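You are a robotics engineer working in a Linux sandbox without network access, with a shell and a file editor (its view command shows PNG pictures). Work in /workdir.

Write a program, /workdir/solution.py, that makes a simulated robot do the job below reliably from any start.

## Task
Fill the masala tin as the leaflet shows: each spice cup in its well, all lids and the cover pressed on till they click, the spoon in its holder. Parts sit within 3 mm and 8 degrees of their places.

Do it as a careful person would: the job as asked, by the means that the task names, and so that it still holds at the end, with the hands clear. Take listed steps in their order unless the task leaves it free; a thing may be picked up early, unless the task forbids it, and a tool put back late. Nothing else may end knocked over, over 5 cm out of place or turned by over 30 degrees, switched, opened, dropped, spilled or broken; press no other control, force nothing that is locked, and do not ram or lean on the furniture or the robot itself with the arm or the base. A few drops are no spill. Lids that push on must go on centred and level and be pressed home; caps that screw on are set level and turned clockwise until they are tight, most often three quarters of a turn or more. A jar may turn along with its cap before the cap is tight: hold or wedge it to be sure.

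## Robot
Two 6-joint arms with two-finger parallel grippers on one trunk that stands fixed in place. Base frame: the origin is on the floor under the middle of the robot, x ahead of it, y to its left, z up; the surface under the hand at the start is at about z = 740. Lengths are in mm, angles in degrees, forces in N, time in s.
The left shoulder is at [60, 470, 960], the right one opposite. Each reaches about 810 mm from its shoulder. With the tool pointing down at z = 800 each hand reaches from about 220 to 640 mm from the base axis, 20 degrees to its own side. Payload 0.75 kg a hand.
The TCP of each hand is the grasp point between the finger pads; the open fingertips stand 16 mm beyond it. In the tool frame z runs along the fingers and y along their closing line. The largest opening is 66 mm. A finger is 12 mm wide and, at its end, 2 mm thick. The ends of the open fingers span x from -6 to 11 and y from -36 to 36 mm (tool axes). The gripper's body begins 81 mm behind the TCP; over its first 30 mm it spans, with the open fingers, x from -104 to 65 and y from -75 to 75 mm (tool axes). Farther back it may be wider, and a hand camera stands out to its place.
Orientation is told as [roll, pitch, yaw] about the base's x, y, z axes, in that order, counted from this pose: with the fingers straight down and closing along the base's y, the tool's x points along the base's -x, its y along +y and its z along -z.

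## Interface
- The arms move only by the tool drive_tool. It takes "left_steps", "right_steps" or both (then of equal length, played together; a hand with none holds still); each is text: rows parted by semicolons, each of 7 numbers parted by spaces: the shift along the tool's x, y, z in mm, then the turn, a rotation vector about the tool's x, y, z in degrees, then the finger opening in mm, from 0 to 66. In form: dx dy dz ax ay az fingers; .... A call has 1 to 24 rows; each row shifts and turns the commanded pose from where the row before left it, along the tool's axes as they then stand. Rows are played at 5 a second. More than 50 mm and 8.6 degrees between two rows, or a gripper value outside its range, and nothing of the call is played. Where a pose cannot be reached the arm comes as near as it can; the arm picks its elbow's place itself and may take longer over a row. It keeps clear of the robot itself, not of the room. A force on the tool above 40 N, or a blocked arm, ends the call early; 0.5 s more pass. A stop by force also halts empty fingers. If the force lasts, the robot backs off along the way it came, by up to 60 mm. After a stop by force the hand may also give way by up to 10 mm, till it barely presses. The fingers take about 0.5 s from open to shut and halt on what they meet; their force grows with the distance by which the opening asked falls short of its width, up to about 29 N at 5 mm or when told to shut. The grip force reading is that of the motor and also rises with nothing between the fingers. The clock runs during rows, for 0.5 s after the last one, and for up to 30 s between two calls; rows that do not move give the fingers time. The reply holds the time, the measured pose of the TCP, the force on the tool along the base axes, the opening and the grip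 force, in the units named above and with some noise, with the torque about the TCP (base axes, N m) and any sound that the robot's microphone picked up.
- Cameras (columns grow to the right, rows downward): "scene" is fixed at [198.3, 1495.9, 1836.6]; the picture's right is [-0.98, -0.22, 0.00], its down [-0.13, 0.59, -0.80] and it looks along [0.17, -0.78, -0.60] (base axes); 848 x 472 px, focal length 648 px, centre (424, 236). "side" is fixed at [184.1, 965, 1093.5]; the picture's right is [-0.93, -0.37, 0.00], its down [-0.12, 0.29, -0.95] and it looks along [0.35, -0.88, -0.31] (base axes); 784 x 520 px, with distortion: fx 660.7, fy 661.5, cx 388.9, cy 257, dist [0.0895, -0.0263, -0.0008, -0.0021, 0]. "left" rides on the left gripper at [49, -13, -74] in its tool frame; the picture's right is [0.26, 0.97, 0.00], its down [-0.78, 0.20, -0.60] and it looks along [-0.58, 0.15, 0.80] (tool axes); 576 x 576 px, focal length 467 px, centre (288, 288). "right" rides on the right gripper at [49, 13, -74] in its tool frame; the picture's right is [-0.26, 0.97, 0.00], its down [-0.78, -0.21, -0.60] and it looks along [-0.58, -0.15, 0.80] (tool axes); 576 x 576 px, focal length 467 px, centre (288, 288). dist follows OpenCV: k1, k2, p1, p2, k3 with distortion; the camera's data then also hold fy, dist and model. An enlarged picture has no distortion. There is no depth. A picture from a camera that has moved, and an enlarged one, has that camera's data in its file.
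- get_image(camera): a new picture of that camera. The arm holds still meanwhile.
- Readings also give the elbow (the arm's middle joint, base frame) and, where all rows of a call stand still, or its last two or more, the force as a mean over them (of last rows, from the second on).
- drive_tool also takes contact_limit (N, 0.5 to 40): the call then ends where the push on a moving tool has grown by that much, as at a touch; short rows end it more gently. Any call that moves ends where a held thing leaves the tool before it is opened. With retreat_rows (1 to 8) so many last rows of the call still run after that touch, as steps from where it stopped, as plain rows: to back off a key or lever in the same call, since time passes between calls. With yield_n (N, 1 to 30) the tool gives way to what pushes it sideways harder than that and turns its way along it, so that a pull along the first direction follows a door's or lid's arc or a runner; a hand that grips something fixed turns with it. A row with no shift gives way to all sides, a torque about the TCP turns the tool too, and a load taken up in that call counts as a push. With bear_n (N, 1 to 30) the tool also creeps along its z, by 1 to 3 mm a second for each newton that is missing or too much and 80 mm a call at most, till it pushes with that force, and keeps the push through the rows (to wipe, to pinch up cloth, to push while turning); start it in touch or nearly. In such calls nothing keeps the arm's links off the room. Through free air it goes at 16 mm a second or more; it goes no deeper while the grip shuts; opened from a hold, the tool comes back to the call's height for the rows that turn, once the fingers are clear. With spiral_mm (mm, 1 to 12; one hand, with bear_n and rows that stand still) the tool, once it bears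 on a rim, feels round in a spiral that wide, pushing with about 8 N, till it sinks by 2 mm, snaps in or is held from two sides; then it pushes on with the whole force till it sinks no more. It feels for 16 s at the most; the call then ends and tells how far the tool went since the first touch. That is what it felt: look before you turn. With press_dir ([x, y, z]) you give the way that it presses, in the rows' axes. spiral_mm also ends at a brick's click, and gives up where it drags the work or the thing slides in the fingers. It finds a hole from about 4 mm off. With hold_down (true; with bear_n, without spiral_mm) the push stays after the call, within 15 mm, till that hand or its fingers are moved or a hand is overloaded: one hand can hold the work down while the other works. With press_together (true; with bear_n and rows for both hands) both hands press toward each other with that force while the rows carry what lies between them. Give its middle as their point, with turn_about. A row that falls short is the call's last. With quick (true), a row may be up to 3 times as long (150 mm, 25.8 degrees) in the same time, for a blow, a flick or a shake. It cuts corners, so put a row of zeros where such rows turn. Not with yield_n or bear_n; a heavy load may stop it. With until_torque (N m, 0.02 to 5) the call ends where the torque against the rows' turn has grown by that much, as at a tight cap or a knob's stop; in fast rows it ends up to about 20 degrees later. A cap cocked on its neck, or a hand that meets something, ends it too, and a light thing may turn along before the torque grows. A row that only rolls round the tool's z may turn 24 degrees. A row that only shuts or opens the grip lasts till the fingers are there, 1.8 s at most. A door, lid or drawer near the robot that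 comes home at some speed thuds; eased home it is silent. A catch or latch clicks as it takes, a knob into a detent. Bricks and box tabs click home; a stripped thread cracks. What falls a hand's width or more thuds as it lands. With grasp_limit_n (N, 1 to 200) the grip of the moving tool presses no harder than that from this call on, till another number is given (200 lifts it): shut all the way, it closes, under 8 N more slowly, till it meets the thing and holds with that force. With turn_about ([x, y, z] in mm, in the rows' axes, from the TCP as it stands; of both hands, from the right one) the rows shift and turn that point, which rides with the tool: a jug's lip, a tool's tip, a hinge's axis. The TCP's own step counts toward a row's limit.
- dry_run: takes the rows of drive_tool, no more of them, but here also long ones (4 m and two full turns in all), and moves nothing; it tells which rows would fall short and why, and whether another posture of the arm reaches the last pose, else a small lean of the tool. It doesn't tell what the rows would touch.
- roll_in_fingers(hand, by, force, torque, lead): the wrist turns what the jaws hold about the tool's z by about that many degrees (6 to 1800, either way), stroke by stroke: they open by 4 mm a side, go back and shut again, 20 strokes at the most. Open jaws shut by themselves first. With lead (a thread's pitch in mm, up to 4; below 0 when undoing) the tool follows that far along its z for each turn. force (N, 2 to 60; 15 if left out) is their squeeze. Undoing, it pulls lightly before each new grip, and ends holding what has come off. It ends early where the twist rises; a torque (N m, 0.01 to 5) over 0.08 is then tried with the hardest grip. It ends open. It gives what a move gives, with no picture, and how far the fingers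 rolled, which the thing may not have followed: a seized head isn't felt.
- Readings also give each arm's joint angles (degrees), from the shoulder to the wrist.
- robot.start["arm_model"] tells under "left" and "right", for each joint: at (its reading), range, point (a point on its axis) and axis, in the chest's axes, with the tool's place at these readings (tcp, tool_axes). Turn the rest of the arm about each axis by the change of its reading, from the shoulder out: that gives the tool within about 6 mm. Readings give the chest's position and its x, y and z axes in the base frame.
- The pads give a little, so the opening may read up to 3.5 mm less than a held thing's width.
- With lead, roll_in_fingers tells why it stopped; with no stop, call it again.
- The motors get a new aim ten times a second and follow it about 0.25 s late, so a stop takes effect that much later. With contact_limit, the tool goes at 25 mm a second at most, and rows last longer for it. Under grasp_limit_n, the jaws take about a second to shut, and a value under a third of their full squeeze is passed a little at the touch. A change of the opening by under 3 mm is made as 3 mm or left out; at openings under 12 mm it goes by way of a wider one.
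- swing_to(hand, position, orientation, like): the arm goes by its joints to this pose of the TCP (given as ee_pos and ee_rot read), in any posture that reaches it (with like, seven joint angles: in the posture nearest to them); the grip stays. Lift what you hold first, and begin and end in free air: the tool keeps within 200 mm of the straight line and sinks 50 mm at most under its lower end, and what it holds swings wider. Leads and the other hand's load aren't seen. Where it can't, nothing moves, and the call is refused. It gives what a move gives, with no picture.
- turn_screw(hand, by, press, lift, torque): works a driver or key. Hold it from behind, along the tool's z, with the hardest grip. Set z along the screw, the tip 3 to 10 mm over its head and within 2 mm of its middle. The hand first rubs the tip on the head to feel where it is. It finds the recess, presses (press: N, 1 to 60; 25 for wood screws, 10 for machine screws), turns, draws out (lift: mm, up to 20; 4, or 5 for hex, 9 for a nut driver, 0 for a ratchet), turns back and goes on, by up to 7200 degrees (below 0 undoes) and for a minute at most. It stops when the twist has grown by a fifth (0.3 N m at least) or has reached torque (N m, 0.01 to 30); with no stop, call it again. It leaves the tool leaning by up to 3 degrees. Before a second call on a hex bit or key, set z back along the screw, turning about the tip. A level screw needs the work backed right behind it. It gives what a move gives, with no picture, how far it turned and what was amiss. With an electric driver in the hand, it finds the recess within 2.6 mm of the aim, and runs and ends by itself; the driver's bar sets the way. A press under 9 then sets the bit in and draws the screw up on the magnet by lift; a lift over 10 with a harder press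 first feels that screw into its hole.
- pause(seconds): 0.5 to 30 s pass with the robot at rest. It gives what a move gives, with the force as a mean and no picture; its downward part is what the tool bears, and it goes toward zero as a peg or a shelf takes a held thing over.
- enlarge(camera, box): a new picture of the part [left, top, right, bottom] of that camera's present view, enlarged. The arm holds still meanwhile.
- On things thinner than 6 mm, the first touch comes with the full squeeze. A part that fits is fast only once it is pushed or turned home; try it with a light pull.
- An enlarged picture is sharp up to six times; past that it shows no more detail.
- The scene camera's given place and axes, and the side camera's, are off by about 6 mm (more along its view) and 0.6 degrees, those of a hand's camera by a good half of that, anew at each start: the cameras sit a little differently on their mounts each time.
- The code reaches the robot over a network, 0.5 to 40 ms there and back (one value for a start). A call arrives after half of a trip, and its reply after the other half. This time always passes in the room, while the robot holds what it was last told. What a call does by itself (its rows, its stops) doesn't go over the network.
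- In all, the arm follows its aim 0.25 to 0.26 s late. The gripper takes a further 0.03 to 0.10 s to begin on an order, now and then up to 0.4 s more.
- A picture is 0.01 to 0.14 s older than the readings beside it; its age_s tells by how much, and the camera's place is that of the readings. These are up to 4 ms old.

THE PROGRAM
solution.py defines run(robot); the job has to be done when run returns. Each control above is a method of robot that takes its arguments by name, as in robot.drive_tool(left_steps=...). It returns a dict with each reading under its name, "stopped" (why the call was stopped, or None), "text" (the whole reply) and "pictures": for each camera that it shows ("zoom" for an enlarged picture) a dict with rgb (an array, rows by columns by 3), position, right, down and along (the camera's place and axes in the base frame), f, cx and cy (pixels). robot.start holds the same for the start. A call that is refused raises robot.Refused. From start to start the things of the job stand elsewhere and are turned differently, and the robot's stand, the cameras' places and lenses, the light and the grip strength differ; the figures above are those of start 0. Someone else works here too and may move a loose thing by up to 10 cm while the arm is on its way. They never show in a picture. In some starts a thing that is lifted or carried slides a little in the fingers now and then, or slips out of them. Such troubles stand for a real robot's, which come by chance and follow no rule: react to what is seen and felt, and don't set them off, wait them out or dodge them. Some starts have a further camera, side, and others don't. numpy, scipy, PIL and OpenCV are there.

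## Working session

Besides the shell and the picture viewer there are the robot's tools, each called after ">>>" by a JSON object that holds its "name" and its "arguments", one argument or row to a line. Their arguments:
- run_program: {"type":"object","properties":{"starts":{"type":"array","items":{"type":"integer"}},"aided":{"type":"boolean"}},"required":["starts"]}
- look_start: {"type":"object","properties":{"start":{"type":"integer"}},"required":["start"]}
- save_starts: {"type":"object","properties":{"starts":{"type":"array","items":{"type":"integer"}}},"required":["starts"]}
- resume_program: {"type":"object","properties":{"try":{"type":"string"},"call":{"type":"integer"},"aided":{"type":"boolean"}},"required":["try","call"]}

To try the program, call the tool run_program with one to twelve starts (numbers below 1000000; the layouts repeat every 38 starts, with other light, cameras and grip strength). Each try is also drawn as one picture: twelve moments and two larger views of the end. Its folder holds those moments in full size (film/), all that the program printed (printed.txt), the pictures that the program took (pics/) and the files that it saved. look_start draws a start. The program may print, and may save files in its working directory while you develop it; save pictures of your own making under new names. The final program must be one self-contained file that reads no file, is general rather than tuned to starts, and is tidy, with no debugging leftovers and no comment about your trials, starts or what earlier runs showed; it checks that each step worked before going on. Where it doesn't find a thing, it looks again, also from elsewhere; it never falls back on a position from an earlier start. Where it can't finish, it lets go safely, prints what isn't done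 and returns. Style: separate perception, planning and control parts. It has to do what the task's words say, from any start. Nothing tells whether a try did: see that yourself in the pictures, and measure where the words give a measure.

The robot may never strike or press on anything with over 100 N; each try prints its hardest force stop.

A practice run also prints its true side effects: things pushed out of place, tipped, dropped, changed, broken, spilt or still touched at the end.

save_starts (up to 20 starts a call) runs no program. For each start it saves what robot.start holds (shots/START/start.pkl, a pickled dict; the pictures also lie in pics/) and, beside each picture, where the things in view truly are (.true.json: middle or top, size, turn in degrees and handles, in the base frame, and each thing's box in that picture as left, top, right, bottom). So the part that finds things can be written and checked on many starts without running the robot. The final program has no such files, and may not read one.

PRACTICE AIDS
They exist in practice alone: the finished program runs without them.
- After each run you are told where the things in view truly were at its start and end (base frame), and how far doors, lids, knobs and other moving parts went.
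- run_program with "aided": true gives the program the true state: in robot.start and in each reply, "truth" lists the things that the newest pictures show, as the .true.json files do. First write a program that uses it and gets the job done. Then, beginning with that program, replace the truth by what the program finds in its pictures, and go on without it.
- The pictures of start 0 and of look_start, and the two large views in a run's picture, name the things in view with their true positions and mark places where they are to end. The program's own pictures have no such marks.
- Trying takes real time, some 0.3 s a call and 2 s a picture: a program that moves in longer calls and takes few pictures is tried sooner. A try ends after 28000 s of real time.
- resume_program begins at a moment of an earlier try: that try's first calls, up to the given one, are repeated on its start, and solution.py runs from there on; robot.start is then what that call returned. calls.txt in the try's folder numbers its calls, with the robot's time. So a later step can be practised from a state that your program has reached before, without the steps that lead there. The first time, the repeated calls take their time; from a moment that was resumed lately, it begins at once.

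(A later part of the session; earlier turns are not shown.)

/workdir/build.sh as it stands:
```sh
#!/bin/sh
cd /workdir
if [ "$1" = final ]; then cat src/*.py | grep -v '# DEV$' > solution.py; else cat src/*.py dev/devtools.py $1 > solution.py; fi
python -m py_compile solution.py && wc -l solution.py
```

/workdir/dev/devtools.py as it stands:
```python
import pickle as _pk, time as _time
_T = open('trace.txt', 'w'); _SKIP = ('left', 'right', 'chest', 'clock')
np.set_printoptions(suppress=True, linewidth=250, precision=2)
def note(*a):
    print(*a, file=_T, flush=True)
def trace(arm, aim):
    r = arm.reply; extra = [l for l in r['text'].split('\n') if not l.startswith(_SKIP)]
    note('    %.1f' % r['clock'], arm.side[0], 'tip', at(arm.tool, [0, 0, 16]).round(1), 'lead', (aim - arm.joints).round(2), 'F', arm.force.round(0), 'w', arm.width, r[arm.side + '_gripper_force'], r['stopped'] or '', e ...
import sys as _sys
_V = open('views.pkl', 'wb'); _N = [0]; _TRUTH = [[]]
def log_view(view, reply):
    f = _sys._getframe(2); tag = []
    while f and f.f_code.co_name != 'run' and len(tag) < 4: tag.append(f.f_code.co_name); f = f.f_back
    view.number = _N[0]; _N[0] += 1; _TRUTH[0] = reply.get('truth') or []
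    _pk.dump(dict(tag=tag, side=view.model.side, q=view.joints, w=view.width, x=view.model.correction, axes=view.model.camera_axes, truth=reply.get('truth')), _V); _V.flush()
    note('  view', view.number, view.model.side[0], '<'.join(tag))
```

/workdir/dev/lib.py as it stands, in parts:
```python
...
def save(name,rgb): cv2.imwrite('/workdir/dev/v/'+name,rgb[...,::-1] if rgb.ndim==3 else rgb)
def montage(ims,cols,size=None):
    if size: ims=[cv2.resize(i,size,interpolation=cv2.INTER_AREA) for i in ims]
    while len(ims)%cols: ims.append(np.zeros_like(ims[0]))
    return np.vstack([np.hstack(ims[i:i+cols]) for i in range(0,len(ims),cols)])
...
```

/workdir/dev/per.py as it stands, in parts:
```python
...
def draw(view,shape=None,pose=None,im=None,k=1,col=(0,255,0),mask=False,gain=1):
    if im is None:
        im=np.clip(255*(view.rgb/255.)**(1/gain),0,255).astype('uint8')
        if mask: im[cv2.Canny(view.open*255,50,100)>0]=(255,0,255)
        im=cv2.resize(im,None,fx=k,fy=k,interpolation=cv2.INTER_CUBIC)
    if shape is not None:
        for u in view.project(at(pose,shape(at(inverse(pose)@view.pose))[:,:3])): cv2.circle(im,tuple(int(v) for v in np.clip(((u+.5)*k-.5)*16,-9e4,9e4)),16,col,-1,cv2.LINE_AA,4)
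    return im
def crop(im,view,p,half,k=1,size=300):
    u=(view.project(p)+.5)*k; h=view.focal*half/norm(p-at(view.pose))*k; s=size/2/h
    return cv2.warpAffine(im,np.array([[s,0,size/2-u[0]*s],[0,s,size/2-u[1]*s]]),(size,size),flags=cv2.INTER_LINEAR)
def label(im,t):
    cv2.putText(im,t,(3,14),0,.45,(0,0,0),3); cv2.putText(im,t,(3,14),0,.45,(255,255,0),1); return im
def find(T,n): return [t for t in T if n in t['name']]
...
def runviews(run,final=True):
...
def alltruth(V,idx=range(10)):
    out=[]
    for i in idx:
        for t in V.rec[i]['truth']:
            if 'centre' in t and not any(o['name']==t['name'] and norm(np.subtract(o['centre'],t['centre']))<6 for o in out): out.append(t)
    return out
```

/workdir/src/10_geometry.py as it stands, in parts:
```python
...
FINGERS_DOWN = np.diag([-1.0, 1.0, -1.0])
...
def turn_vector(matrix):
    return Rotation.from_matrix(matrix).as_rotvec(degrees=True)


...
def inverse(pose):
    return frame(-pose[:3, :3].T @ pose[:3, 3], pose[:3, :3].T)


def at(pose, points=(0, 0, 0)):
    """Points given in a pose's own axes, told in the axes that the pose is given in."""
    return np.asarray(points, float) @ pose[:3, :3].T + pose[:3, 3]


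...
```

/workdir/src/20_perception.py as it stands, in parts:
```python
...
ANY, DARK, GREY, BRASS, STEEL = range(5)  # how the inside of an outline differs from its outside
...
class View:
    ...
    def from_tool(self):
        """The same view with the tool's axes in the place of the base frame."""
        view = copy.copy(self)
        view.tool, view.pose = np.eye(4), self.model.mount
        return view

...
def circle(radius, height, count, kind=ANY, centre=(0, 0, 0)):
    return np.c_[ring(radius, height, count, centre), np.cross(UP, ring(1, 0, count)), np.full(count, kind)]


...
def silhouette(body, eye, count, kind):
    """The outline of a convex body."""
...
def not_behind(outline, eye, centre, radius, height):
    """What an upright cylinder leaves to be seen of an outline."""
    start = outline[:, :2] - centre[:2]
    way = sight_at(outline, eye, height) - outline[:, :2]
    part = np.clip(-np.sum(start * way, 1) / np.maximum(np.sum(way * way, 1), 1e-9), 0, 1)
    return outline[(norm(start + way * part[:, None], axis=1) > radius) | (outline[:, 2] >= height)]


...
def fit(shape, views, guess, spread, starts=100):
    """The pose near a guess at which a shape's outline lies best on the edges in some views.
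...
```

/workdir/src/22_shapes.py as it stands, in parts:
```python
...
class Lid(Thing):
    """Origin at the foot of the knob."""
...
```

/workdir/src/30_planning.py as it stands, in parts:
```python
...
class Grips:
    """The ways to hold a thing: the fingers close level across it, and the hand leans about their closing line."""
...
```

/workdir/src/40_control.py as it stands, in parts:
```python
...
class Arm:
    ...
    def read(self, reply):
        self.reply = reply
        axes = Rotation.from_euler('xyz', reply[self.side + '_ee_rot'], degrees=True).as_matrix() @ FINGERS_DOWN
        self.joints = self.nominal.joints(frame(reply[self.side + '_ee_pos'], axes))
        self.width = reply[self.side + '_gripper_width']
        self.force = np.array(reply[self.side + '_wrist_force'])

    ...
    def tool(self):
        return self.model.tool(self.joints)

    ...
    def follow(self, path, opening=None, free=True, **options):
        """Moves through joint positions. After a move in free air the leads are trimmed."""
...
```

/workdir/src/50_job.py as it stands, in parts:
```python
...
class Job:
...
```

```bash
cd /workdir && ls runs/013_start3 && grep -n -E "=====|SETBACK" runs/013_start3/trace.txt; awk '/===== chilli/{f=1} f{print; n++} n>45{exit}' runs/013_start3/trace.txt | cut -c1-220
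```

```text
calls.txt
film
film.png
pics
printed.txt
solution.py
trace.txt
views.pkl
116:===== cardamom cup 0
157:===== rock salt cup 3
197:===== chilli cup 2
216:SETBACK the left arm was stopped: stopped in row 14 (left hand): the held thing left the tool; the commanded pose is now the measured one
284:SETBACK the chilli cup was not found
351:SETBACK the chilli cup was not found
418:SETBACK the chilli cup was not found
485:SETBACK the chilli cup was not found
===== chilli cup 2
tin place [347.85  30.59 740.38] [338.  28. 740.] 43.54875075034532 35.988616370376064 518.0546673337994 570.8961982497004
    198.5 l tip [414.1 527.1 844.7] lead [-0.72 -1.25  0.62  0.01 -0.27 -0.28] F [ 8.  2. -2.] w 66.0 0.0  
  view 39 l look_at<inspect<try_to_install<persist
  locate chilli cup (np.float64(0.85), array([422.41, 510.5 , 778.93]), np.float64(13.4))
pick chilli cup left 0.34 [ -11.19   23.63  115.96   12.35   42.33 -100.1 ] lean 4
    200.0 l tip [421.4 504.1 844.2] lead [-0.45  0.02 -0.14  0.06 -0.31  0.05] F [-7. -2.  1.] w 66.0 0.0  
    201.5 l tip [424.4 509.5 790.7] lead [-0.46  0.22  0.55 -0.26 -0.26 -0.25] F [1. 0. 3.] w 66.0 0.1  
  view 40 l pick<try_to_install<persist<install
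  before grip 0.75 1.0 [ 0.35 -0.03  0.  ] 13.5
    202.4 l tip [423.3 510.5 789.2] lead [-0.28  0.1   0.27 -0.37 -0.22 -0.18] F [-3. -0.  3.] w 66.0 0.0  
    204.1 l tip [424.  505.8 768.9] lead [-0.11  0.17  0.31 -0.31 -0.13  0.15] F [-1. -0.  3.] w 66.0 0.2  
    205.4 l tip [424.2 505.1 768.6] lead [-0.12  0.06  0.39 -0.59 -0.23  0.26] F [-3.  0.  3.] w 52.8 11.8  
    207.1 l tip [422.5 503.7 792.2] lead [-0.29 -1.32 -0.25 -0.7   0.08  0.43] F [ 0.  1. -6.] w 52.8 11.6  
    208.7 l tip [420.9 503.  816. ] lead [-0.2  -1.39 -0.13 -0.65 -0.26  0.45] F [-0.  0. -5.] w 52.3 13.7  
  view 41 l check_load<pick<try_to_install<persist
  in hand 0.34 0.73 0.83 [2.85 0.   5.01] [3.44 0.09 4.76] [-0.25  1.41  0.  ]
place chilli cup [0.32] [-100]
    212.8 l tip [502.9 272.1 864.2] lead [ 34.98  18.14 -32.88   1.05   9.85 118.64] F [ 5. -3.  0.] w 23.9 0.1 stopped in row 14 (left hand): the held thing left the tool; the commanded pose is now the measured one ['st
SETBACK the left arm was stopped: stopped in row 14 (left hand): the held thing left the tool; the commanded pose is now the measured one
    213.8 l tip [501.7 272.5 864. ] lead [-0.01  0.06 -0.15  0.   -0.13 -0.01] F [-3.  1.  0.] w 58.0 0.1  
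    215.3 l tip [499.8 273.1 894.6] lead [-0.   -1.29 -0.38 -0.04 -0.23  0.05] F [ 1.  0. -5.] w 58.0 0.1  
tin place [347.85  30.59 740.38] [338.  28. 740.] 43.54875075034532 35.988616370376064 518.0546673337994 570.8961982497004
    218.4 l tip [483.2 278.7 847.4] lead [ 0.2   0.72  0.19 -0.22 -0.3  -0.14] F [ 2. -1.  4.] w 66.0 0.0  
  view 42 l look_at<inspect<try_to_install<persist
  locate chilli cup None
  find chilli cup 0 {}
    221.1 l tip [443.3 308.9 998.6] lead [-0.18 -0.84 -0.62  0.38 -0.08  0.22] F [ 0. -1. -5.] w 66.0 0.0  
  view 43 l look_at<inspect<try_to_install<persist
  locate chilli cup None
  find chilli cup 0 {}
    226.2 l tip [551.1 350.2 987.4] lead [-0.06  0.43 -0.42 -0.01 -0.7   0.37] F [-10.   0.  -1.] w 66.0 0.1  
  view 44 l look_at<inspect<try_to_install<persist
  locate chilli cup None
  find chilli cup 0 {}
  find chilli cup 0 {}
    231.1 l tip [ 278.4  403.4 1057.4] lead [ 0.67 -0.09  0.27 -0.33  0.13  0.17] F [ 6. -2.  2.] w 66.0 0.1  
  view 45 l sweep<search<inspect<try_to_install
    233.2 l tip [ 464.6  397.  1034.2] lead [ 0.1   0.42 -0.3  -0.29 -0.51  0.44] F [-8.  1. -4.] w 66.0 0.2  
  view 46 l sweep<search<inspect<try_to_install
    235.2 l tip [ 408.8  251.8 1035.5] lead [ 0.15 -0.59  0.1  -0.02 -0.16  0.11] F [ 3. -2. -2.] w 66.0 0.0  
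  view 47 l sweep<search<inspect<try_to_install
    237.1 l tip [ 295.6  134.3 1034. ] lead [-0.3  -0.74  0.01  0.51 -0.19 -0.27] F [ 4. -5.  1.] w 66.0 0.1  
  view 48 l sweep<search<inspect<try_to_install
    239.3 l tip [ 190.4  285.  1059.1] lead [-0.68 -0.15  0.42  0.46 -0.02 -0.39] F [ 3. -6.  3.] w 66.0 0.0  
  view 49 l sweep<search<inspect<try_to_install
```

View /workdir/runs/013_start3/film.png

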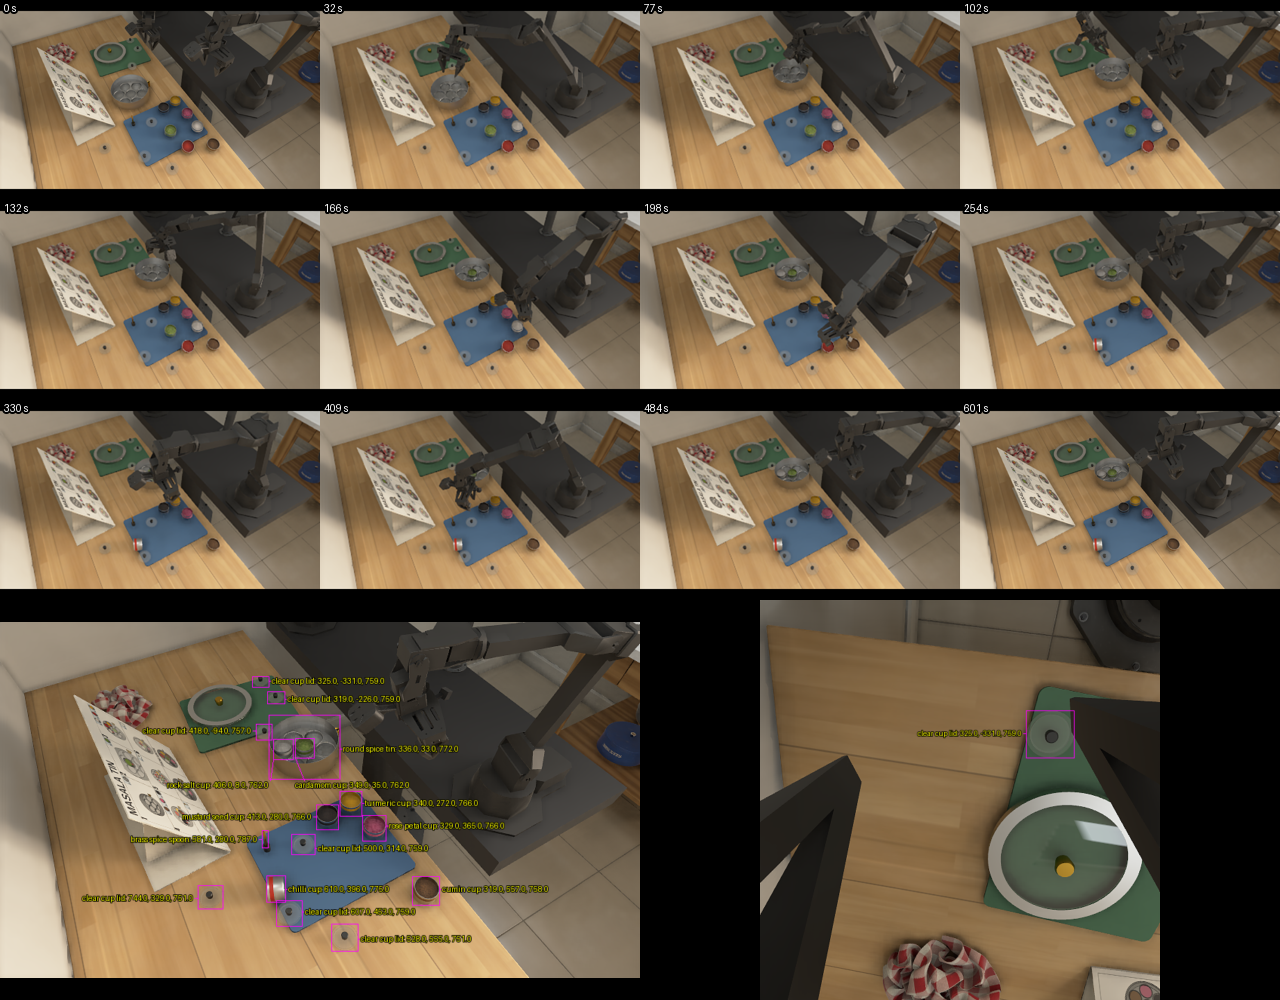

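```bash
cd /workdir && cat runs/013_start3/printed.txt | cut -c1-600; for s in 3 10 36; do echo $s; grep -E "in hand|=====" runs/013_start$s/trace.txt | awk '/=====/{print; next} {if ($4-$3>0.1) print}' | cut -c1-150; done
```

```text
setback: the left arm was stopped: stopped in row 14 (left hand): the held thing left the tool; the commanded pose is now the measured one
setback: the chilli cup was not found
setback: the chilli cup was not found
setback: the chilli cup was not found
setback: the chilli cup was not found
Giving up: the chilli cup was not found
Not done: chilli cup, turmeric cup, cumin cup, rose petal cup, mustard cup, lid, lid, lid, lid, lid, lid, lid, cover, spoon
3
===== cardamom cup 0
  in hand 0.67 0.8 0.85 [2.5 0.  5. ] [2.06 0.06 5.27] [ 0.17  0.09 -0.  ]
===== rock salt cup 3
===== chilli cup 2
  in hand 0.34 0.73 0.83 [2.85 0.   5.01] [3.44 0.09 4.76] [-0.25  1.41  0.  ]
10
===== cardamom cup 0
  in hand 0.13 0.78 0.82 [2.5 0.  5. ] [ 0.66 -0.12  5.19] [ 0.23  0.01 -0.  ]
===== rock salt cup 3
  in hand 0.26 0.69 0.85 [3.2  0.   5.05] [ 2.59 -0.07  4.64] [ 0.24  0.08 -0.  ]
===== chilli cup 2
===== turmeric cup 1
  in hand 0.03 0.79 0.87 [2.5 0.  5. ] [ 5.26 -0.01  6.62] [-0.14  0.61  0.  ]
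===== cumin cup 6
  in hand 0.24 0.81 0.83 [2.85 0.   5.01] [ 3.95 -0.02  4.84] [-0.1   0.14 -0.  ]
===== rose petal cup 5
===== mustard cup 4
  in hand 0.07 0.7 0.8 [2.15 0.   5.01] [2.03 0.07 2.78] [-0.01  0.21  0.  ]
===== lid 0
  in hand 0.35 0.73 0.62 [ 2.5  0.  18.8] [ 3.19 -0.17 18.36] [-0.75 -0.23 -0.  ]
36
===== cardamom cup 0
  in hand 0.54 0.75 0.84 [2.5 0.  5. ] [ 3.04 -0.28  4.45] [ 0.26  0.3  -0.  ]
===== rock salt cup 3
  in hand 0.31 0.82 0.86 [3.2  0.   5.05] [ 1.03 -0.23  6.67] [-0.    0.14 -0.  ]
===== chilli cup 2
===== turmeric cup 1
  in hand 0.31 0.82 0.85 [2.15 0.   5.01] [ 2.75 -0.28  5.34] [ 0.24  0.2  -0.  ]
===== cumin cup 6
  in hand 0.61 0.76 0.83 [2.85 0.   5.01] [ 3.25 -0.23  4.99] [-0.03 -0.02 -0.  ]
===== rose petal cup 5
  in hand 0.19 0.82 0.86 [3.2  0.   5.05] [ 2.68 -0.19  4.42] [-0.3  -0.29 -0.  ]
===== mustard cup 4
  in hand 0.15 0.73 0.84 [1.46 0.   5.11] [ 0.49 -0.21  5.13] [-0.15 -0.18  0.  ]
===== lid 0
  in hand 0.07 0.59 0.75 [ 5.48  0.   18.38] [ 9.8  -0.56 23.35] [-1.76  1.14  0.  ]
===== lid 3
  in hand 0.05 0.74 0.6 [-2.57  0.   17.54] [-6.37 -0.25 18.8 ] [-0.73 -0.41 -0.  ]
  in hand 0.36 0.65 0.6 [-6.37 -0.25 18.8 ] [-6.75 -0.2  18.43] [ 0.74 -0.14  0.  ]
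===== lid 2
  in hand 0.16 0.72 0.63 [-0.48  0.   18.38] [-1.09 -0.53 18.01] [-2.99  2.37  0.01]
```

```bash
cd /workdir && for s in 36 10; do echo "#### $s"; grep -E "find lid|lid costs" -A0 runs/013_start$s/trace.txt | head -24 | cut -c1-100 | tr '\n' ';'; echo; awk '/===== lid/{f=1} f' runs/013_start$s/trace.txt | grep -E "=====|SETBACK|locate|find|pick |before|confirm" | head -42 | cut -c1-130; done
```

```text
#### 36
  find lid 20 [497. 311. 759.];  find lid 17 [ 277. -423.  757.];  find lid 15 [ 455. -157.  758.];  find lid 10 [527. 176. 754.];  find lid 6 [691. 253. 752.];  find lid 3 [ 325. -282.  760.];  find lid 2 [633. 364. 753.];--;lid costs [[ 0.1  0.3  0.1  0.1  0.7  0.2  0.3];--;  find lid 0 {};--;  find lid 0 {};--;  find lid 0 {};--;  find lid 0 {};--;  find lid 0 {};--;  find lid 0 {};  find lid 0 {};--;  find lid 0 {};
===== lid 0
  locate lid (np.float64(0.66), array([633.72, 368.  , 754.06]), np.float64(13.5))
pick lid left 0.37 [ 9.7  60.22 46.28  0.59 70.99 10.25] lean -16
  before grip 0.7 1.0 [ 0.46  0.09 -0.09] 14.0
  locate lid (np.float64(0.56), array([349.55,  29.59, 780.86]), np.float64(5.0))
  find lid 0 {}
  locate lid (np.float64(0.63), array([348.87,  29.77, 783.09]), np.float64(1.4))
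confirm lid [-0.22 -0.12  0.29] 1.4 88.4 True
===== lid 3
  locate lid (np.float64(0.71), array([694.02, 255.86, 747.95]), np.float64(0.7))
pick lid left 0.77 [ 14.1   62.91  47.34  19.55  45.34 141.54] lean 28
  before grip 0.72 0.87 [-0.4   0.58  0.15] 1.0
  locate lid (np.float64(0.56), array([379.05,  83.53, 778.99]), np.float64(5.3))
  find lid 0 {}
  locate lid (np.float64(0.58), array([377.73,  82.92, 783.05]), np.float64(1.4))
  find lid 0 {}
  locate lid (np.float64(0.65), array([377.69,  83.56, 780.61]), np.float64(3.6))
confirm lid [-0.09  0.62 -2.36] 3.5 88.5 True
===== lid 2
  locate lid (np.float64(0.71), array([ 285.58, -420.07,  755.41]), np.float64(12.5))
pick lid right 0.29 [-13.05  17.16 144.32  49.93  37.07  16.63] lean 16
  before grip 0.73 0.88 [-0.17 -0.89  1.46] 12.2
  locate lid None
  find lid 0 {}
  locate lid None
  find lid 0 {}
  locate lid (np.float64(0.52), array([409.78,  30.91, 784.37]), np.float64(2.4))
  find lid 0 {}
  find lid 0 {}
  find lid 0 {}
  find lid 1 [ 695. -462.  761.]
SETBACK the lid had been moved
  locate lid None
  find lid 0 {}
  locate lid None
  find lid 0 {}
  locate lid None
  find lid 0 {}
  find lid 0 {}
  find lid 0 {}
  find lid 0 {}
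  find lid 0 {}
#### 10
  find lid 16 [500. 226. 757.];  find lid 11 [501. 313. 757.];  find lid 9 [ 297. -413.  755.];  find lid 7 [ 285. -180.  758.];  find lid 4 [711. 421. 751.];  find lid 2 [698. 334. 751.];  find lid 0 {};--;  find lid 25 [500. 226. 757.];  find lid 18 [501. 313. 757.];  find lid 16 [ 297. -413.  755.];  find lid 14 [ 285. -180.  758.];  find lid 11 [711. 421. 751.];  find lid 5 [698. 335. 751.];  find lid 0 {};--;  find lid 32 [500. 226. 757.];  find lid 24 [501. 313. 757.];  find lid 22 [ 297. -413.  755.];  find lid 18 [ 285. -178.  756.];  find lid 13 [ 327. -278.  759.];  find lid 11 [711. 421. 751.];  find lid 5 [698. 335. 751.];--;
===== lid 0
  locate lid (np.float64(0.77), array([501.24, 228.22, 756.37]), np.float64(0.8))
pick lid left 0.04 [ 29.12  43.94  78.32  -1.36  59.04 -23.86] lean 0
  before grip 0.02 0.93 [1.01 1.25 0.21] 0.7
SETBACK the lid is no longer under the hand
  locate lid None
  find lid 1 [567. 274. 756.]
pick lid left 0.04 [ 21.5   51.78  62.67  -1.1   67.05 -43.65] lean 0
  before grip 0.78 0.94 [ 0.23 -0.14  0.45] 0.4
  locate lid None
  find lid 0 {}
  locate lid (np.float64(0.52), array([349.59,  31.4 , 783.56]), np.float64(1.5))
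  find lid 0 {}
  locate lid None
  find lid 0 {}
  find lid 0 {}
  find lid 0 {}
  find lid 0 {}
  find lid 0 {}
  find lid 0 {}
SETBACK the lid was not found
  locate lid (np.float64(0.5), array([349.69,  30.65, 782.87]), np.float64(1.2))
  find lid 0 {}
  locate lid (np.float64(0.51), array([349.54,  31.33, 783.11]), np.float64(0.9))
  find lid 0 {}
  locate lid None
  find lid 0 {}
  find lid 0 {}
  find lid 0 {}
  find lid 0 {}
  find lid 0 {}
  find lid 0 {}
SETBACK the lid was not found
  locate lid (np.float64(0.5), array([349.57,  30.29, 782.65]), np.float64(1.0))
  find lid 0 {}
  locate lid (np.float64(0.5), array([349.2 ,  31.4 , 784.39]), np.float64(1.8))
  find lid 0 {}
  locate lid None
  find lid 0 {}
  find lid 0 {}
  find lid 0 {}
  find lid 0 {}
```

```bash
cd /workdir/dev && cat > t.py <<'E'
from per import *
for s in (36,10):
    V=runviews('013_start%d'%s)
    print(s,[t['centre'] for t in find(alltruth(V,range(len(V))),'lid')])
E
python t.py
```

```text
36 [[497.0, 315.0, 759.0], [527.0, 180.0, 758.0], [633.0, 369.0, 756.0], [693.0, 258.0, 751.0], [457.0, -150.0, 759.0], [329.0, -275.0, 759.0], [287.0, -422.0, 755.0], [643.0, 367.0, 818.0], [350.0, 33.0, 857.0], [350.0, 33.0, 798.0], [348.0, 31.0, 786.0], [701.0, 255.0, 816.0], [381.0, 85.0, 857.0], [379.0, 85.0, 798.0], [377.0, 85.0, 786.0], [291.0, -420.0, 807.0], [413.0, 29.0, 859.0], [412.0, 33.0, 800.0], [410.0, 33.0, 786.0]]
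10 [[497.0, 315.0, 759.0], [497.0, 230.0, 759.0], [694.0, 338.0, 751.0], [706.0, 425.0, 751.0], [285.0, -176.0, 758.0], [329.0, -275.0, 759.0], [299.0, -413.0, 757.0], [563.0, 276.0, 759.0], [562.0, 276.0, 811.0], [348.0, 32.0, 853.0], [348.0, 35.0, 794.0], [347.0, 33.0, 786.0]]
```

```bash
cd /workdir/dev && for s in 36 10; do awk '/===== lid/{f=1} f' ../runs/013_start$s/trace.txt | grep -E "=====|view|lowered" | head -34 | awk '{printf "%s %s %s; ", $1,$2,substr($4,1,12)}'; echo; done; awk '/===== lid 2/{f=1} f' ../runs/013_start36/trace.txt | awk '/place lid/{f=1} f' | head -32 | cut -c1-170
```

```text
===== lid ; view 78 look_at<insp; view 79 pick<try_to_; view 80 check_load<p; view 81 check_load<h; view 82 check_load<h; view 83 check_load<h; lowered [ -0.22; view 84 set_down<try; view 85 look_at<insp; view 86 look_at<insp; ===== lid ; view 87 look_at<insp; view 88 pick<try_to_; view 89 check_load<p; view 90 check_load<h; view 91 check_load<h; view 92 check_load<h; lowered [0.87 1.67]; view 93 set_down<try; view 94 look_at<insp; view 95 look_at<insp; view 96 look_at<insp; ===== lid ; view 97 look_at<insp; view 98 pick<try_to_; view 99 check_load<p; view 100 check_load<h; view 101 check_load<h; view 102 check_load<h; lowered [1.52 0.65]; view 103 set_down<try; view 104 look_at<insp; view 105 look_at<insp; 
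===== lid ; view 89 look_at<insp; view 90 pick<try_to_; view 91 look_at<insp; view 92 pick<try_to_; view 93 check_load<p; view 94 check_load<h; view 95 check_load<h; lowered [-0.15 1.84]; view 96 set_down<try; view 97 look_at<insp; view 98 look_at<insp; view 99 look_at<insp; view 100 sweep<search; view 101 sweep<search; view 102 sweep<search; view 103 sweep<search; view 104 sweep<search; view 105 sweep<search; view 106 sweep<search; view 107 sweep<search; view 108 sweep<search; view 109 sweep<search; view 110 sweep<search; view 111 sweep<search; view 112 sweep<search; view 113 sweep<search; view 114 sweep<search; view 115 sweep<search; view 116 sweep<search; view 117 sweep<search; view 118 sweep<search; view 119 sweep<search; view 120 sweep<search; 
place lid [0.04] [-76]
    527.1 r tip [ 469.1 -298.5  855.5] lead [ 31.56  24.05 -44.76  -2.4    3.21 -81.39] F [-8. -3. -0.] w 13.0 32.7  
    530.9 r tip [415.5  27.5 859.4] lead [ 0.08  0.7  -0.93  0.21  0.14 -0.15] F [ -8. -13.  -1.] w 13.0 32.6  
  view 100 r check_load<hover<set_down<try_to_install
  in hand 0.36 0.37 0.62 [-1.09 -0.53 18.01] [-0.81 -0.51 17.51] [-0.59 -0.04  0.  ]
  tin 0.79 0.42 [347.66  28.84 739.93] -88.4 0.8
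  hover 11 [ -5.88   3.13 -63.95] 2.3
    533.1 r tip [413.9  30.7 799.8] lead [-0.13  0.19  0.42  0.23 -0.65 -0.09] F [-5. -8.  2.] w 13.0 32.9  
  view 101 r check_load<hover<set_down<try_to_install
  in hand 0.36 0.39 0.62 [-1.11 -0.52 18.  ] [-1.66 -0.52 18.54] [ 0.19 -0.9   0.  ]
  tin 0.78 0.28 [347.93  28.56 740.13] -88.4 0.6
  hover 11 [-3.9  -0.16 -3.93] 1.0
    534.2 r tip [412.9  31.2 799. ] lead [-0.19  0.44 -0.14  0.42  0.28 -0.45] F [-5. -7.  1.] w 13.0 32.9  
    535.2 r tip [410.7  30.6 798.6] lead [-0.16 -0.76  0.66  0.17 -0.5   0.08] F [-0. -0. -1.] w 13.0 32.9  
    536.1 r tip [411.   31.2 798.7] lead [-0.2  -0.71  0.96  0.1  -0.9   0.09] F [ 0.  1. -0.] w 13.0 33.3  
    537.1 r tip [410.3  31.2 794.4] lead [-0.08  0.63 -0.34 -0.08  0.39  0.23] F [-5. -6.  2.] w 13.0 32.5  
    538.0 r tip [410.4  30.  797. ] lead [-0.11 -1.79  0.42 -0.05 -0.38 -0.04] F [ 6. 10. -3.] w 13.0 32.9  
  view 102 r check_load<hover<set_down<try_to_install
  in hand 0.4 0.39 0.62 [-1.14 -0.51 17.98] [-1.26 -0.58 18.16] [-0.42  0.34  0.  ]
  tin 0.77 0.28 [348.3   28.86 740.28] -88.4 0.5
  hover 11 [ 0.21  0.55 -0.98] 0.7
    539.9 r tip [411.9  31.2 785.7] lead [-0.06 -0.02  0.82  0.02 -0.4   0.25] F [2. 6. 8.] w 13.0 33.0  
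  lowered [1.52 0.72 0.65] [2.5 6.1 7.5]
  view 103 r set_down<try_to_install<persist<install
    541.1 r tip [411.8  31.2 785.4] lead [-0.19  1.69  0.9   0.36  0.04 -0.05] F [-5. -8. 13.] w 13.0 32.8  
    542.3 r tip [411.8  31.1 784.4] lead [-0.13  2.41  1.1   0.42  0.36 -0.01] F [ 4.  7. 21.] w 13.0 32.9  ['heard: snap']
    543.2 r tip [411.9  31.1 784.8] lead [-0.12 -0.53  0.07  0.01 -0.21 -0.  ] F [-3. -2.  1.] w 13.0 33.5  
    544.0 r tip [412.2  31.  785. ] lead [-0.14 -0.55  0.12  0.16 -0.26 -0.07] F [-1. -0. -0.] w 25.9 0.0  
    545.6 r tip [413.4  31.1 815.1] lead [-0.08 -1.8  -0.01  0.17 -0.04 -0.44] F [ 1.  2. -5.] w 25.9 0.1  
    547.6 r tip [419.8   9.5 856.3] lead [-0.14 -1.26  0.11 -0.11  0.03  0.24] F [ 8. 10. -2.] w 65.9 0.0  
  view 104 r look_at<inspect<try_to_install<persist
  locate lid None
```

```bash
cd /workdir/dev && cat > t.py <<'E'
from per import *
V=runviews('013_start36'); W=runviews('013_start10')
ims=[label(draw(v),str(v.number)) for v in (V[85],V[94],V[102],V[104],W[97],W[95])]
save('z.png',montage(ims,3))
E
python t.py
```

```text
(no output)
```

View /workdir/dev/v/z.png

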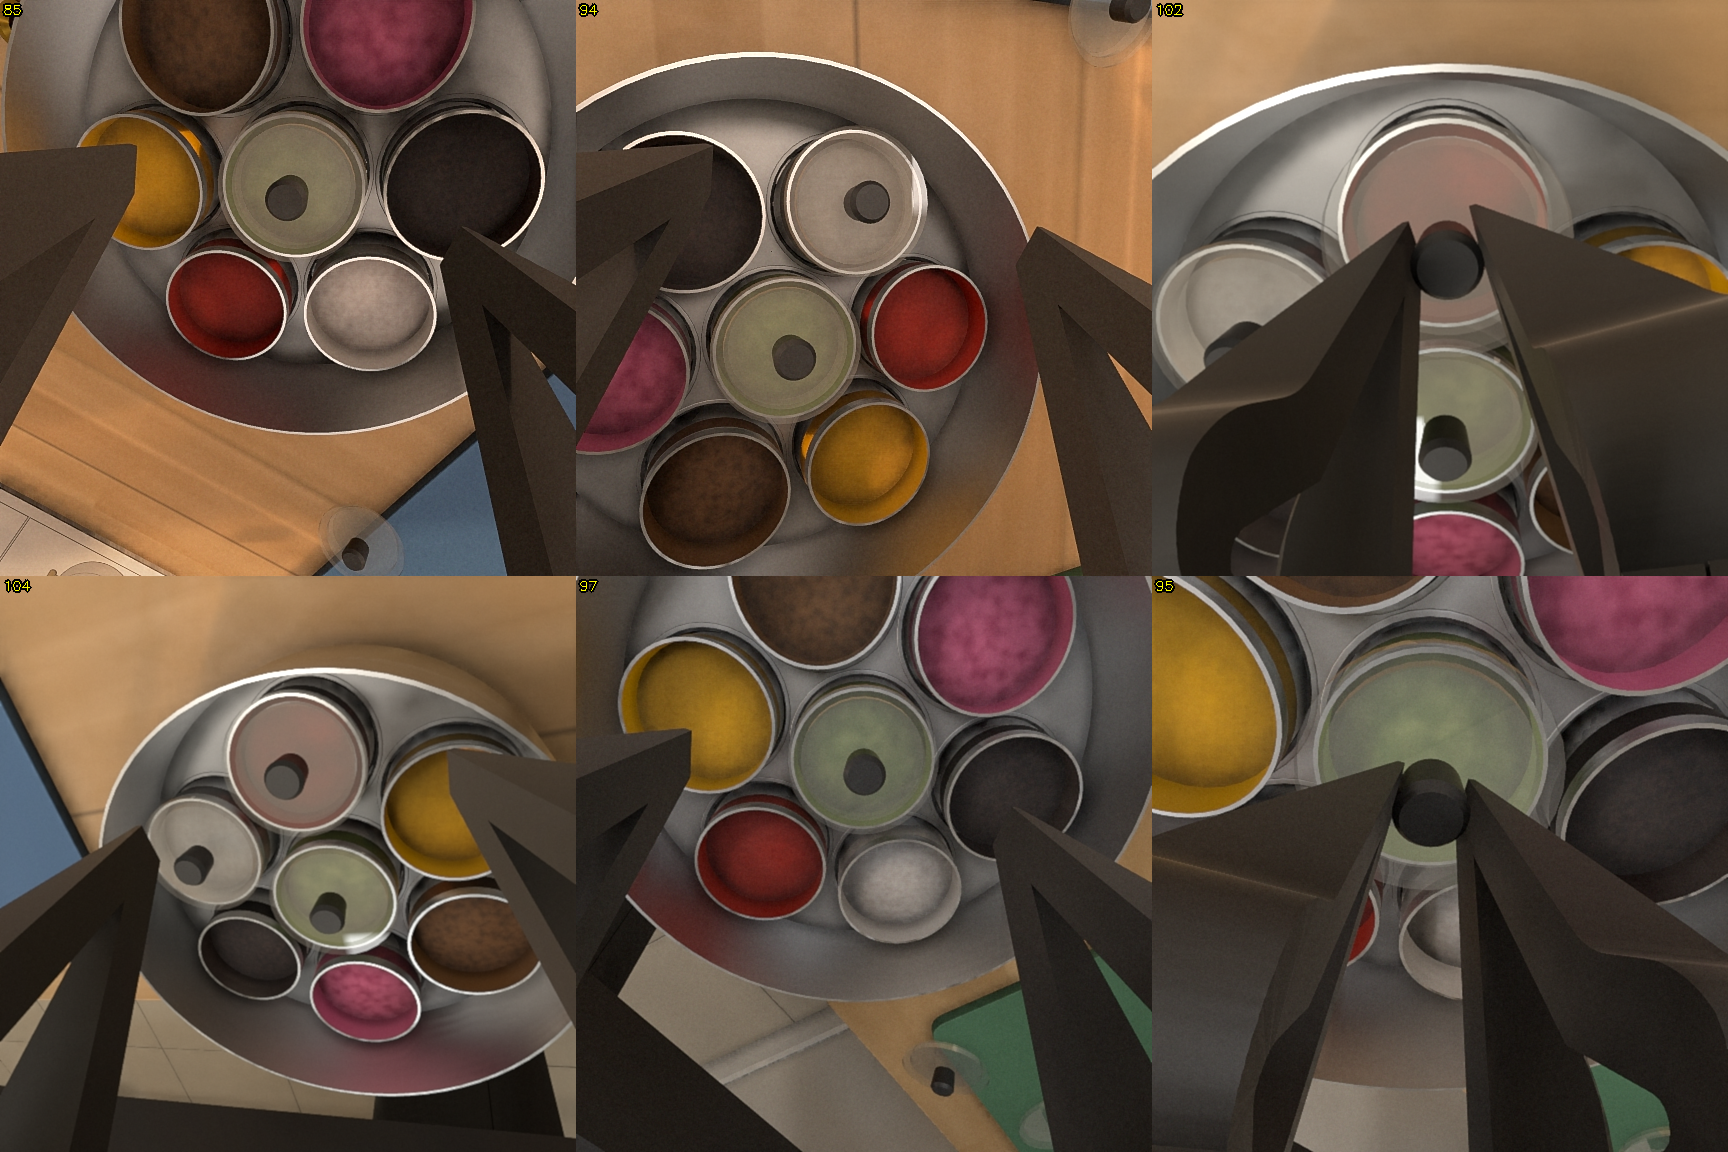

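```bash
cd /workdir/dev && cat > t.py <<'E'
from per import *
V=runviews('013_start36'); W=runviews('013_start10')
L=Lid()
def knob(eye): return silhouette(L.knob,eye,48,DARK)
def anyd(eye):
    disc = np.vstack([circle(28, -0.4, 56, ANY), circle(23.3, -3.2, 20)])
    return np.vstack([silhouette(L.knob, eye, 36, DARK), not_behind(disc, eye, np.zeros(3), 8, 13)])
ims=[]
for R,idx,lean in ((V,(80,81,82,83,84),-16),(V,(89,90,91,92,93),28),(V,(99,100,101,102,103),16),(W,(93,94,95,96),0)):
    g=Grips(L); held=inverse(g.tools[(lean+48)//4])
    for i in idx:
        v=R[i].from_tool(); out=[]
        for sh in (L.outline,knob):
            s=fit(sh,[v],held,(2.5,.7,2.5,2,6,0),200); s=fit(sh,[v],s.pose,(1,.4,1,1,3,0),30)
            out+=[round(s.support,2),at(s.pose,[0,0,-9]).round(1),turn_vector((inverse(held)@s.pose)[:3,:3])[:2].round(1)]
            if i==idx[0] or i==idx[2]:
                if sh is not knob and i==idx[0]: p0=s.pose
                if sh is knob: ims.append(label(crop(draw(v,L.outline,p0,k=2,gain=1.6),v,at(p0),36,2,420),str(i)))
        print(i,*out)
save('z.png',montage(ims,4))
E
python t.py
```

```text
80 0.59 [12.4 -0.8 31.9] [-1.8  1.1] 0.91 [12.  -0.5 31.6] [ 0.  -1.5]
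81 0.61 [12.4 -0.8 31.9] [-1.8  1.3] 0.26 [ 6.3  0.6 23.8] [-0.4  1.3]
82 0.56 [12.3 -0.8 32.2] [-1.8  1.2] 0.3 [ 5.9  0.8 24.7] [-0.5  1.3]
83 0.54 [12.3 -0.7 32.2] [-1.7  1.3] 0.27 [ 6.1  0.7 24.4] [-0.4  1.6]
84 0.52 [12.3 -0.7 32.2] [-1.6  1.2] 0.89 [12.1 -0.5 31.5] [ 0.1 -1.4]
89 0.74 [-10.7  -0.4  26.7] [-0.7 -0.4] 0.93 [-9.6 -0.1 27. ] [0.2 2.7]
90 0.65 [-11.1  -0.2  26.3] [ 0.  -0.5] 0.91 [-9.9 -0.1 26.8] [0.4 3. ]
91 0.51 [-11.1  -0.1  26.5] [ 0.4 -0.4] 0.92 [-9.9 -0.1 26.8] [0.4 3.1]
92 0.49 [-11.   -0.1  26.3] [ 0.3 -0.5] 0.92 [-9.9 -0.1 26.8] [0.4 3.1]
93 0.52 [-13.   -0.1  25.4] [ 0.3 -6.9] 0.92 [-9.9 -0.1 26.9] [0.3 3.2]
99 0.72 [-3.2 -1.  26.7] [-3.   2.4] 0.85 [-3.2 -0.6 26.7] [-1.4  2.1]
100 0.37 [-3.5 -0.7 27.5] [-1.5  3.2] 0.84 [-3.2 -0.4 26.6] [-1.   2.3]
101 0.37 [-3.4 -0.4 26.9] [-1.   2.3] 0.83 [-3.2 -0.4 26.6] [-1.   2.2]
102 0.36 [-4.1 -0.4 27.8] [-0.5  2.2] 0.83 [-3.2 -0.4 26.5] [-0.9  2.3]
103 0.45 [-3.5 -0.8 26.3] [-2.5  0.9] 0.85 [-3.6 -0.4 26.6] [-1.   1.2]
93 0.73 [ 3.2 -0.3 27.4] [-0.8 -0.2] 0.87 [ 3.2 -0.1 27.7] [-0.3  0.6]
94 0.52 [ 3.5 -0.3 27.8] [-0.7  1.9] 0.89 [ 3.3 -0.2 27.5] [-0.3  0.5]
95 0.52 [ 3.2 -0.  27.7] [0.2 0.8] 0.9 [ 3.3 -0.2 27.6] [-0.3  0.6]
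96 0.51 [ 3.  -0.1 27.7] [0.1 0.1] 0.9 [ 3.2 -0.2 27.6] [-0.3  0.5]
```

View /workdir/dev/v/z.png

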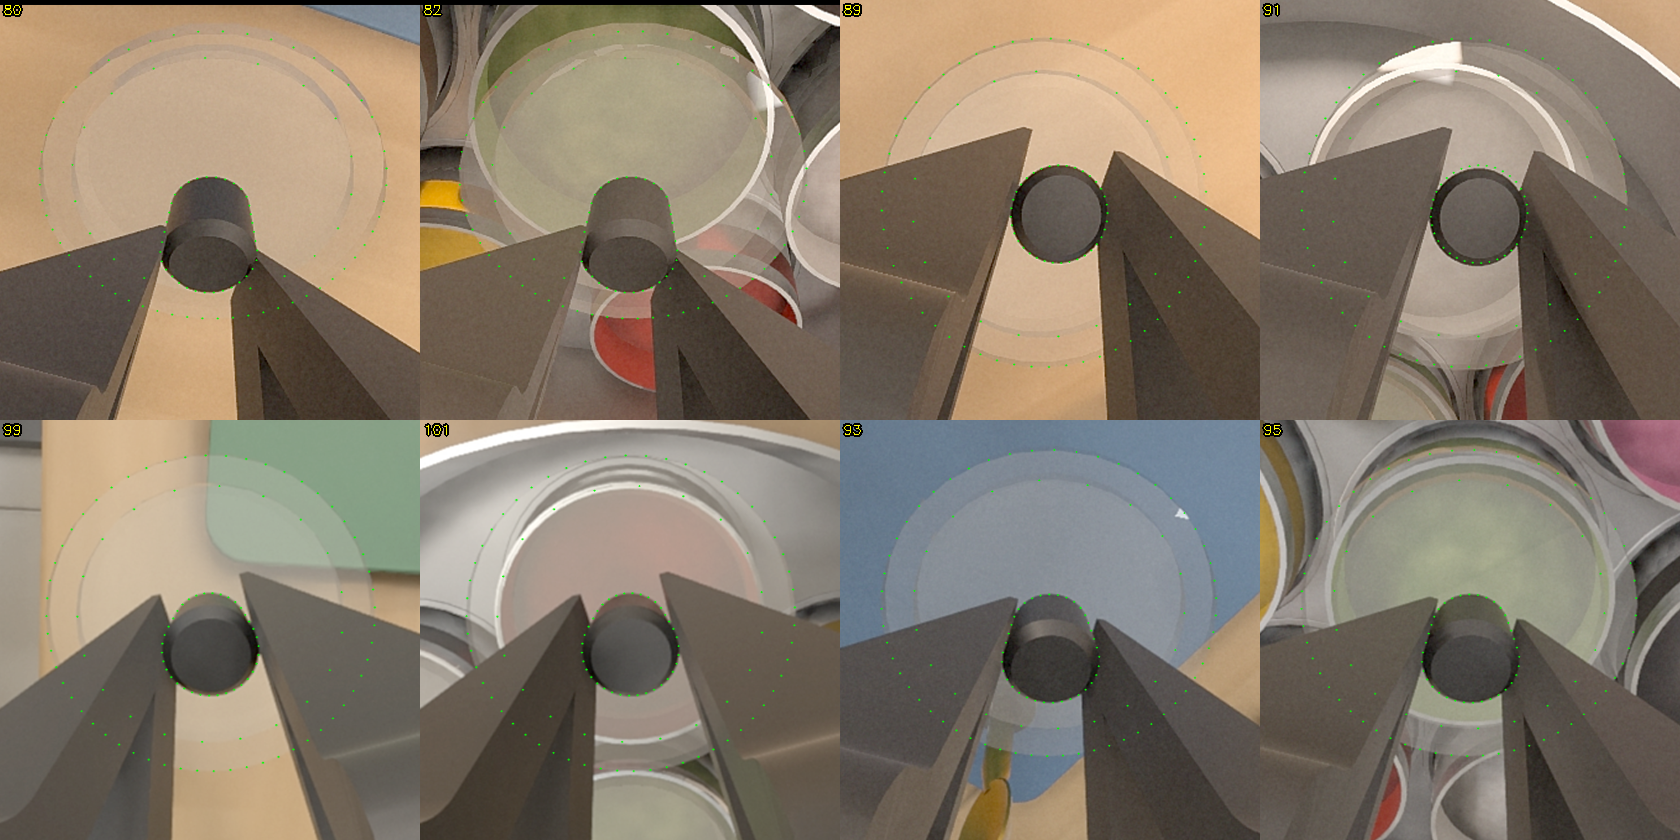

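```bash
cd /workdir/dev && awk '/===== lid 0/{f=1} f' ../runs/013_start36/trace.txt | sed -n '5,19p' | cut -c1-150; awk '/===== lid 3/{f=1} f' ../runs/013_start36/trace.txt | sed -n '5,22p' | cut -c1-150;  awk '/===== turm/{f=1} f' ../runs/013_start10/trace.txt | sed -n '6,22p' | cut -c1-150
```

```text
  locate lid (np.float64(0.66), array([633.72, 368.  , 754.06]), np.float64(13.5))
pick lid left 0.37 [ 9.7  60.22 46.28  0.59 70.99 10.25] lean -16
    385.4 l tip [639.8 364.5 840.2] lead [ 0.16 -1.06  2.13 -0.52 -1.68  0.21] F [-13.   2.   0.] w 42.1 0.1  
    387.2 l tip [644.5 364.8 776.5] lead [-0.06 -1.15  3.07 -0.73 -1.97  0.36] F [-1.  0.  3.] w 39.2 0.2  
  view 79 l pick<try_to_install<persist<install
  before grip 0.7 1.0 [ 0.46  0.09 -0.09] 14.0
    388.2 l tip [647.9 366.  783.9] lead [ 0.06 -1.73  2.54 -0.83 -1.64  0.31] F [-10.   1.  -1.] w 39.2 0.0  
    389.1 l tip [647.  367.8 776.5] lead [ 0.1  -1.29  2.61 -0.7  -1.54  0.22] F [-15.   2.   1.] w 39.2 0.1  
    390.3 l tip [648.8 367.4 782. ] lead [ 0.04 -3.05  2.72 -0.43 -1.49  0.08] F [18. -3. -3.] w 39.2 0.1  
    391.3 l tip [648.6 367.5 780.5] lead [ 0.06 -1.84  2.29 -0.45 -1.23  0.15] F [11. -1. -1.] w 39.2 0.1  
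    392.2 l tip [648.3 367.1 780.9] lead [ 0.06 -1.88  2.63 -0.58 -1.3   0.17] F [ 6. -1.  0.] w 39.2 0.1  
    393.2 l tip [648.3 367.1 780.9] lead [ 0.06 -1.88  2.53 -0.53 -1.24  0.16] F [ 5. -1. -0.] w 39.2 0.1  
    394.1 l tip [648.3 367.1 780.9] lead [ 0.06 -1.88  2.53 -0.53 -1.24  0.16] F [ 6. -0.  0.] w 39.2 0.1  
    395.1 l tip [648.2 367.1 780.9] lead [ 0.06 -1.84  2.45 -0.53 -1.2   0.16] F [ 5. -1.  1.] w 39.2 0.2  
    396.8 l tip [643.9 366.1 761.6] lead [-0.01 -2.23  3.01 -0.67 -1.82  0.14] F [ 4.  0. -0.] w 39.2 0.0  
  view 87 l look_at<inspect<try_to_install<persist
  locate lid (np.float64(0.71), array([694.02, 255.86, 747.95]), np.float64(0.7))
pick lid left 0.77 [ 14.1   62.91  47.34  19.55  45.34 141.54] lean 28
    442.8 l tip [695.5 250.6 839.3] lead [ 0.09 -1.33  2.66 -0.22 -1.7  -0.68] F [-14.   3.   0.] w 40.0 0.0  
    444.6 l tip [696.8 251.9 773.4] lead [-0.14 -0.97  2.82  0.16 -1.91 -0.57] F [0. 0. 2.] w 40.0 0.2  
  view 88 l pick<try_to_install<persist<install
  before grip 0.72 0.87 [-0.4   0.58  0.15] 1.0
    445.6 l tip [697.9 254.3 777.7] lead [-0.12 -1.99  2.48 -0.12 -1.67 -0.23] F [-0. -0. -1.] w 40.0 0.1  
    446.6 l tip [699.2 254.4 778. ] lead [ 0.04 -1.97  2.87 -0.1  -1.82 -0.3 ] F [ 6. -0. -0.] w 40.0 0.0  
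    447.5 l tip [699.2 254.5 778. ] lead [ 0.03 -1.94  2.77 -0.02 -1.72 -0.35] F [ 4. -1. -1.] w 40.0 0.0  
    448.5 l tip [699.1 254.5 777.9] lead [ 0.02 -2.    2.9   0.06 -1.85 -0.34] F [-1. -0. -1.] w 40.0 0.1  
    449.4 l tip [698.1 254.7 778.1] lead [ 0.07 -1.84  2.58 -0.15 -1.89 -0.13] F [-6.  1.  0.] w 40.0 0.2  
    450.4 l tip [698.1 254.6 778.2] lead [ 0.01 -1.84  2.72  0.03 -1.94 -0.3 ] F [ 2. -0.  1.] w 40.0 0.1  
    451.3 l tip [698.2 254.6 778.2] lead [ 0.03 -1.89  2.9  -0.01 -2.09 -0.27] F [-6.  1.  0.] w 40.0 0.1  
    452.3 l tip [698.3 254.6 778.3] lead [ 0.03 -1.9   2.9   0.   -2.07 -0.28] F [-5.  1.  0.] w 40.0 0.0  
    454.0 l tip [697.  254.  754.2] lead [-0.01 -1.06  2.85  0.21 -2.3  -0.43] F [-6.  1.  3.] w 40.0 0.1  
    455.0 l tip [697.  254.1 755. ] lead [-0.   -1.94  2.27 -0.26 -1.48 -0.28] F [ 9. -2. -3.] w 40.0 0.1  
    455.9 l tip [696.9 254.7 754. ] lead [ 0.03 -1.94  2.19 -0.32 -1.63 -0.33] F [ 4. -1. -2.] w 40.0 0.1  
pick turmeric cup left 0.09 [ 43.89  19.09 122.76  -1.04  39.88  -9.21] lean 0
    289.5 l tip [304.  236.  840.4] lead [ 0.02 -0.02 -0.33  0.2   0.28  0.05] F [-3.  3.  0.] w 66.0 0.0  
    291.0 l tip [304.9 234.8 795.4] lead [ 0.18  0.23  0.6   0.3  -0.38  0.38] F [ 2. -1.  3.] w 66.0 0.1  
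  view 61 l pick<try_to_install<persist<install
  before grip 0.83 1.0 [ 0.37 -0.57  0.25] 0.0
    292.6 l tip [303.6 236.  771.9] lead [ 0.17 -0.09  0.39  0.38 -0.67 -0.08] F [-2.  2.  3.] w 66.0 0.1  
    293.5 l tip [305.5 234.4 773. ] lead [ 0.2  -1.09  0.2   0.32 -0.19  0.03] F [ 3. -2. -5.] w 66.0 0.1  
    294.8 l tip [306.2 232.9 774.2] lead [ 0.14 -0.87  0.14  0.2   0.13  0.17] F [ 1. -1.  0.] w 53.3 12.5  
    296.5 l tip [305.4 233.5 797.5] lead [ 0.25 -1.29 -0.27  0.15  0.32  0.3 ] F [-0.  0. -6.] w 53.3 12.4  
    297.6 l tip [305.1 233.9 820.4] lead [ 0.22 -1.34 -0.36  0.26  0.52  0.18] F [-1.  1. -6.] w 53.3 12.6  
  view 62 l check_load<pick<try_to_install<persist
  in hand 0.03 0.79 0.87 [2.5 0.  5. ] [ 5.26 -0.01  6.62] [-0.14  0.61  0.  ]
place turmeric cup [0.08] [-160]
    299.8 l tip [309.6  70.5 864.7] lead [ 0.29 -0.47  0.05  0.46 -0.13  0.35] F [-5.  8. -2.] w 53.3 12.6  
  view 63 l check_load<hover<set_down<try_to_install
  in hand 0.71 0.71 0.87 [ 5.26 -0.01  6.62] [ 5.25 -0.    6.66] [ 0.   -0.02 -0.  ]
  tin 0.73 0.39 [350.39  30.09 740.  ] 103.9 0.3
```

```bash
cd /workdir && cat > dev/exp3.py <<'E'

def run(robot):
    job = Job(robot); arm = job.arms[0]
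    P = np.array([(17, -14, 104, 0, 105, 0), (10, 42, 44, 0, 80, 0), (-10, 42, 44, 20, 60, 120), (40, 10, 115, 0, 55, -120), (-20, 10, 115, 0, 55, 0)], float)
    def tour():
        for q in P:
            for s in (1, -1):
                t = q + s * 2
                n = int(np.abs(t - arm.joints).max() / 4) + 2
                arm.follow(np.linspace(arm.joints, t, n)[1:], free=False)
                arm.follow(np.linspace(t, q, 5)[1:], free=False)
                print(s, (arm.aim - arm.joints).round(2), end='  ')
            print()
    print(robot.start['left_ee_pos'], robot.start['left_ee_rot'])
    tour()
    pose = arm.nominal.tool(arm.aim)
    r = robot.swing_to(hand='left', position=list(at(pose)), orientation=list(Rotation.from_matrix(pose[:3, :3] @ FINGERS_DOWN).as_euler('xyz', degrees=True)), like=list(arm.reply['left_joint angles']))
    print(arm.reply['clock'], r['clock'], r['text'][-200:]); arm.read(r); print(arm.aim - arm.joints)
    tour()
E
./build.sh dev/exp3.py
```

```text
1609 solution.py
```

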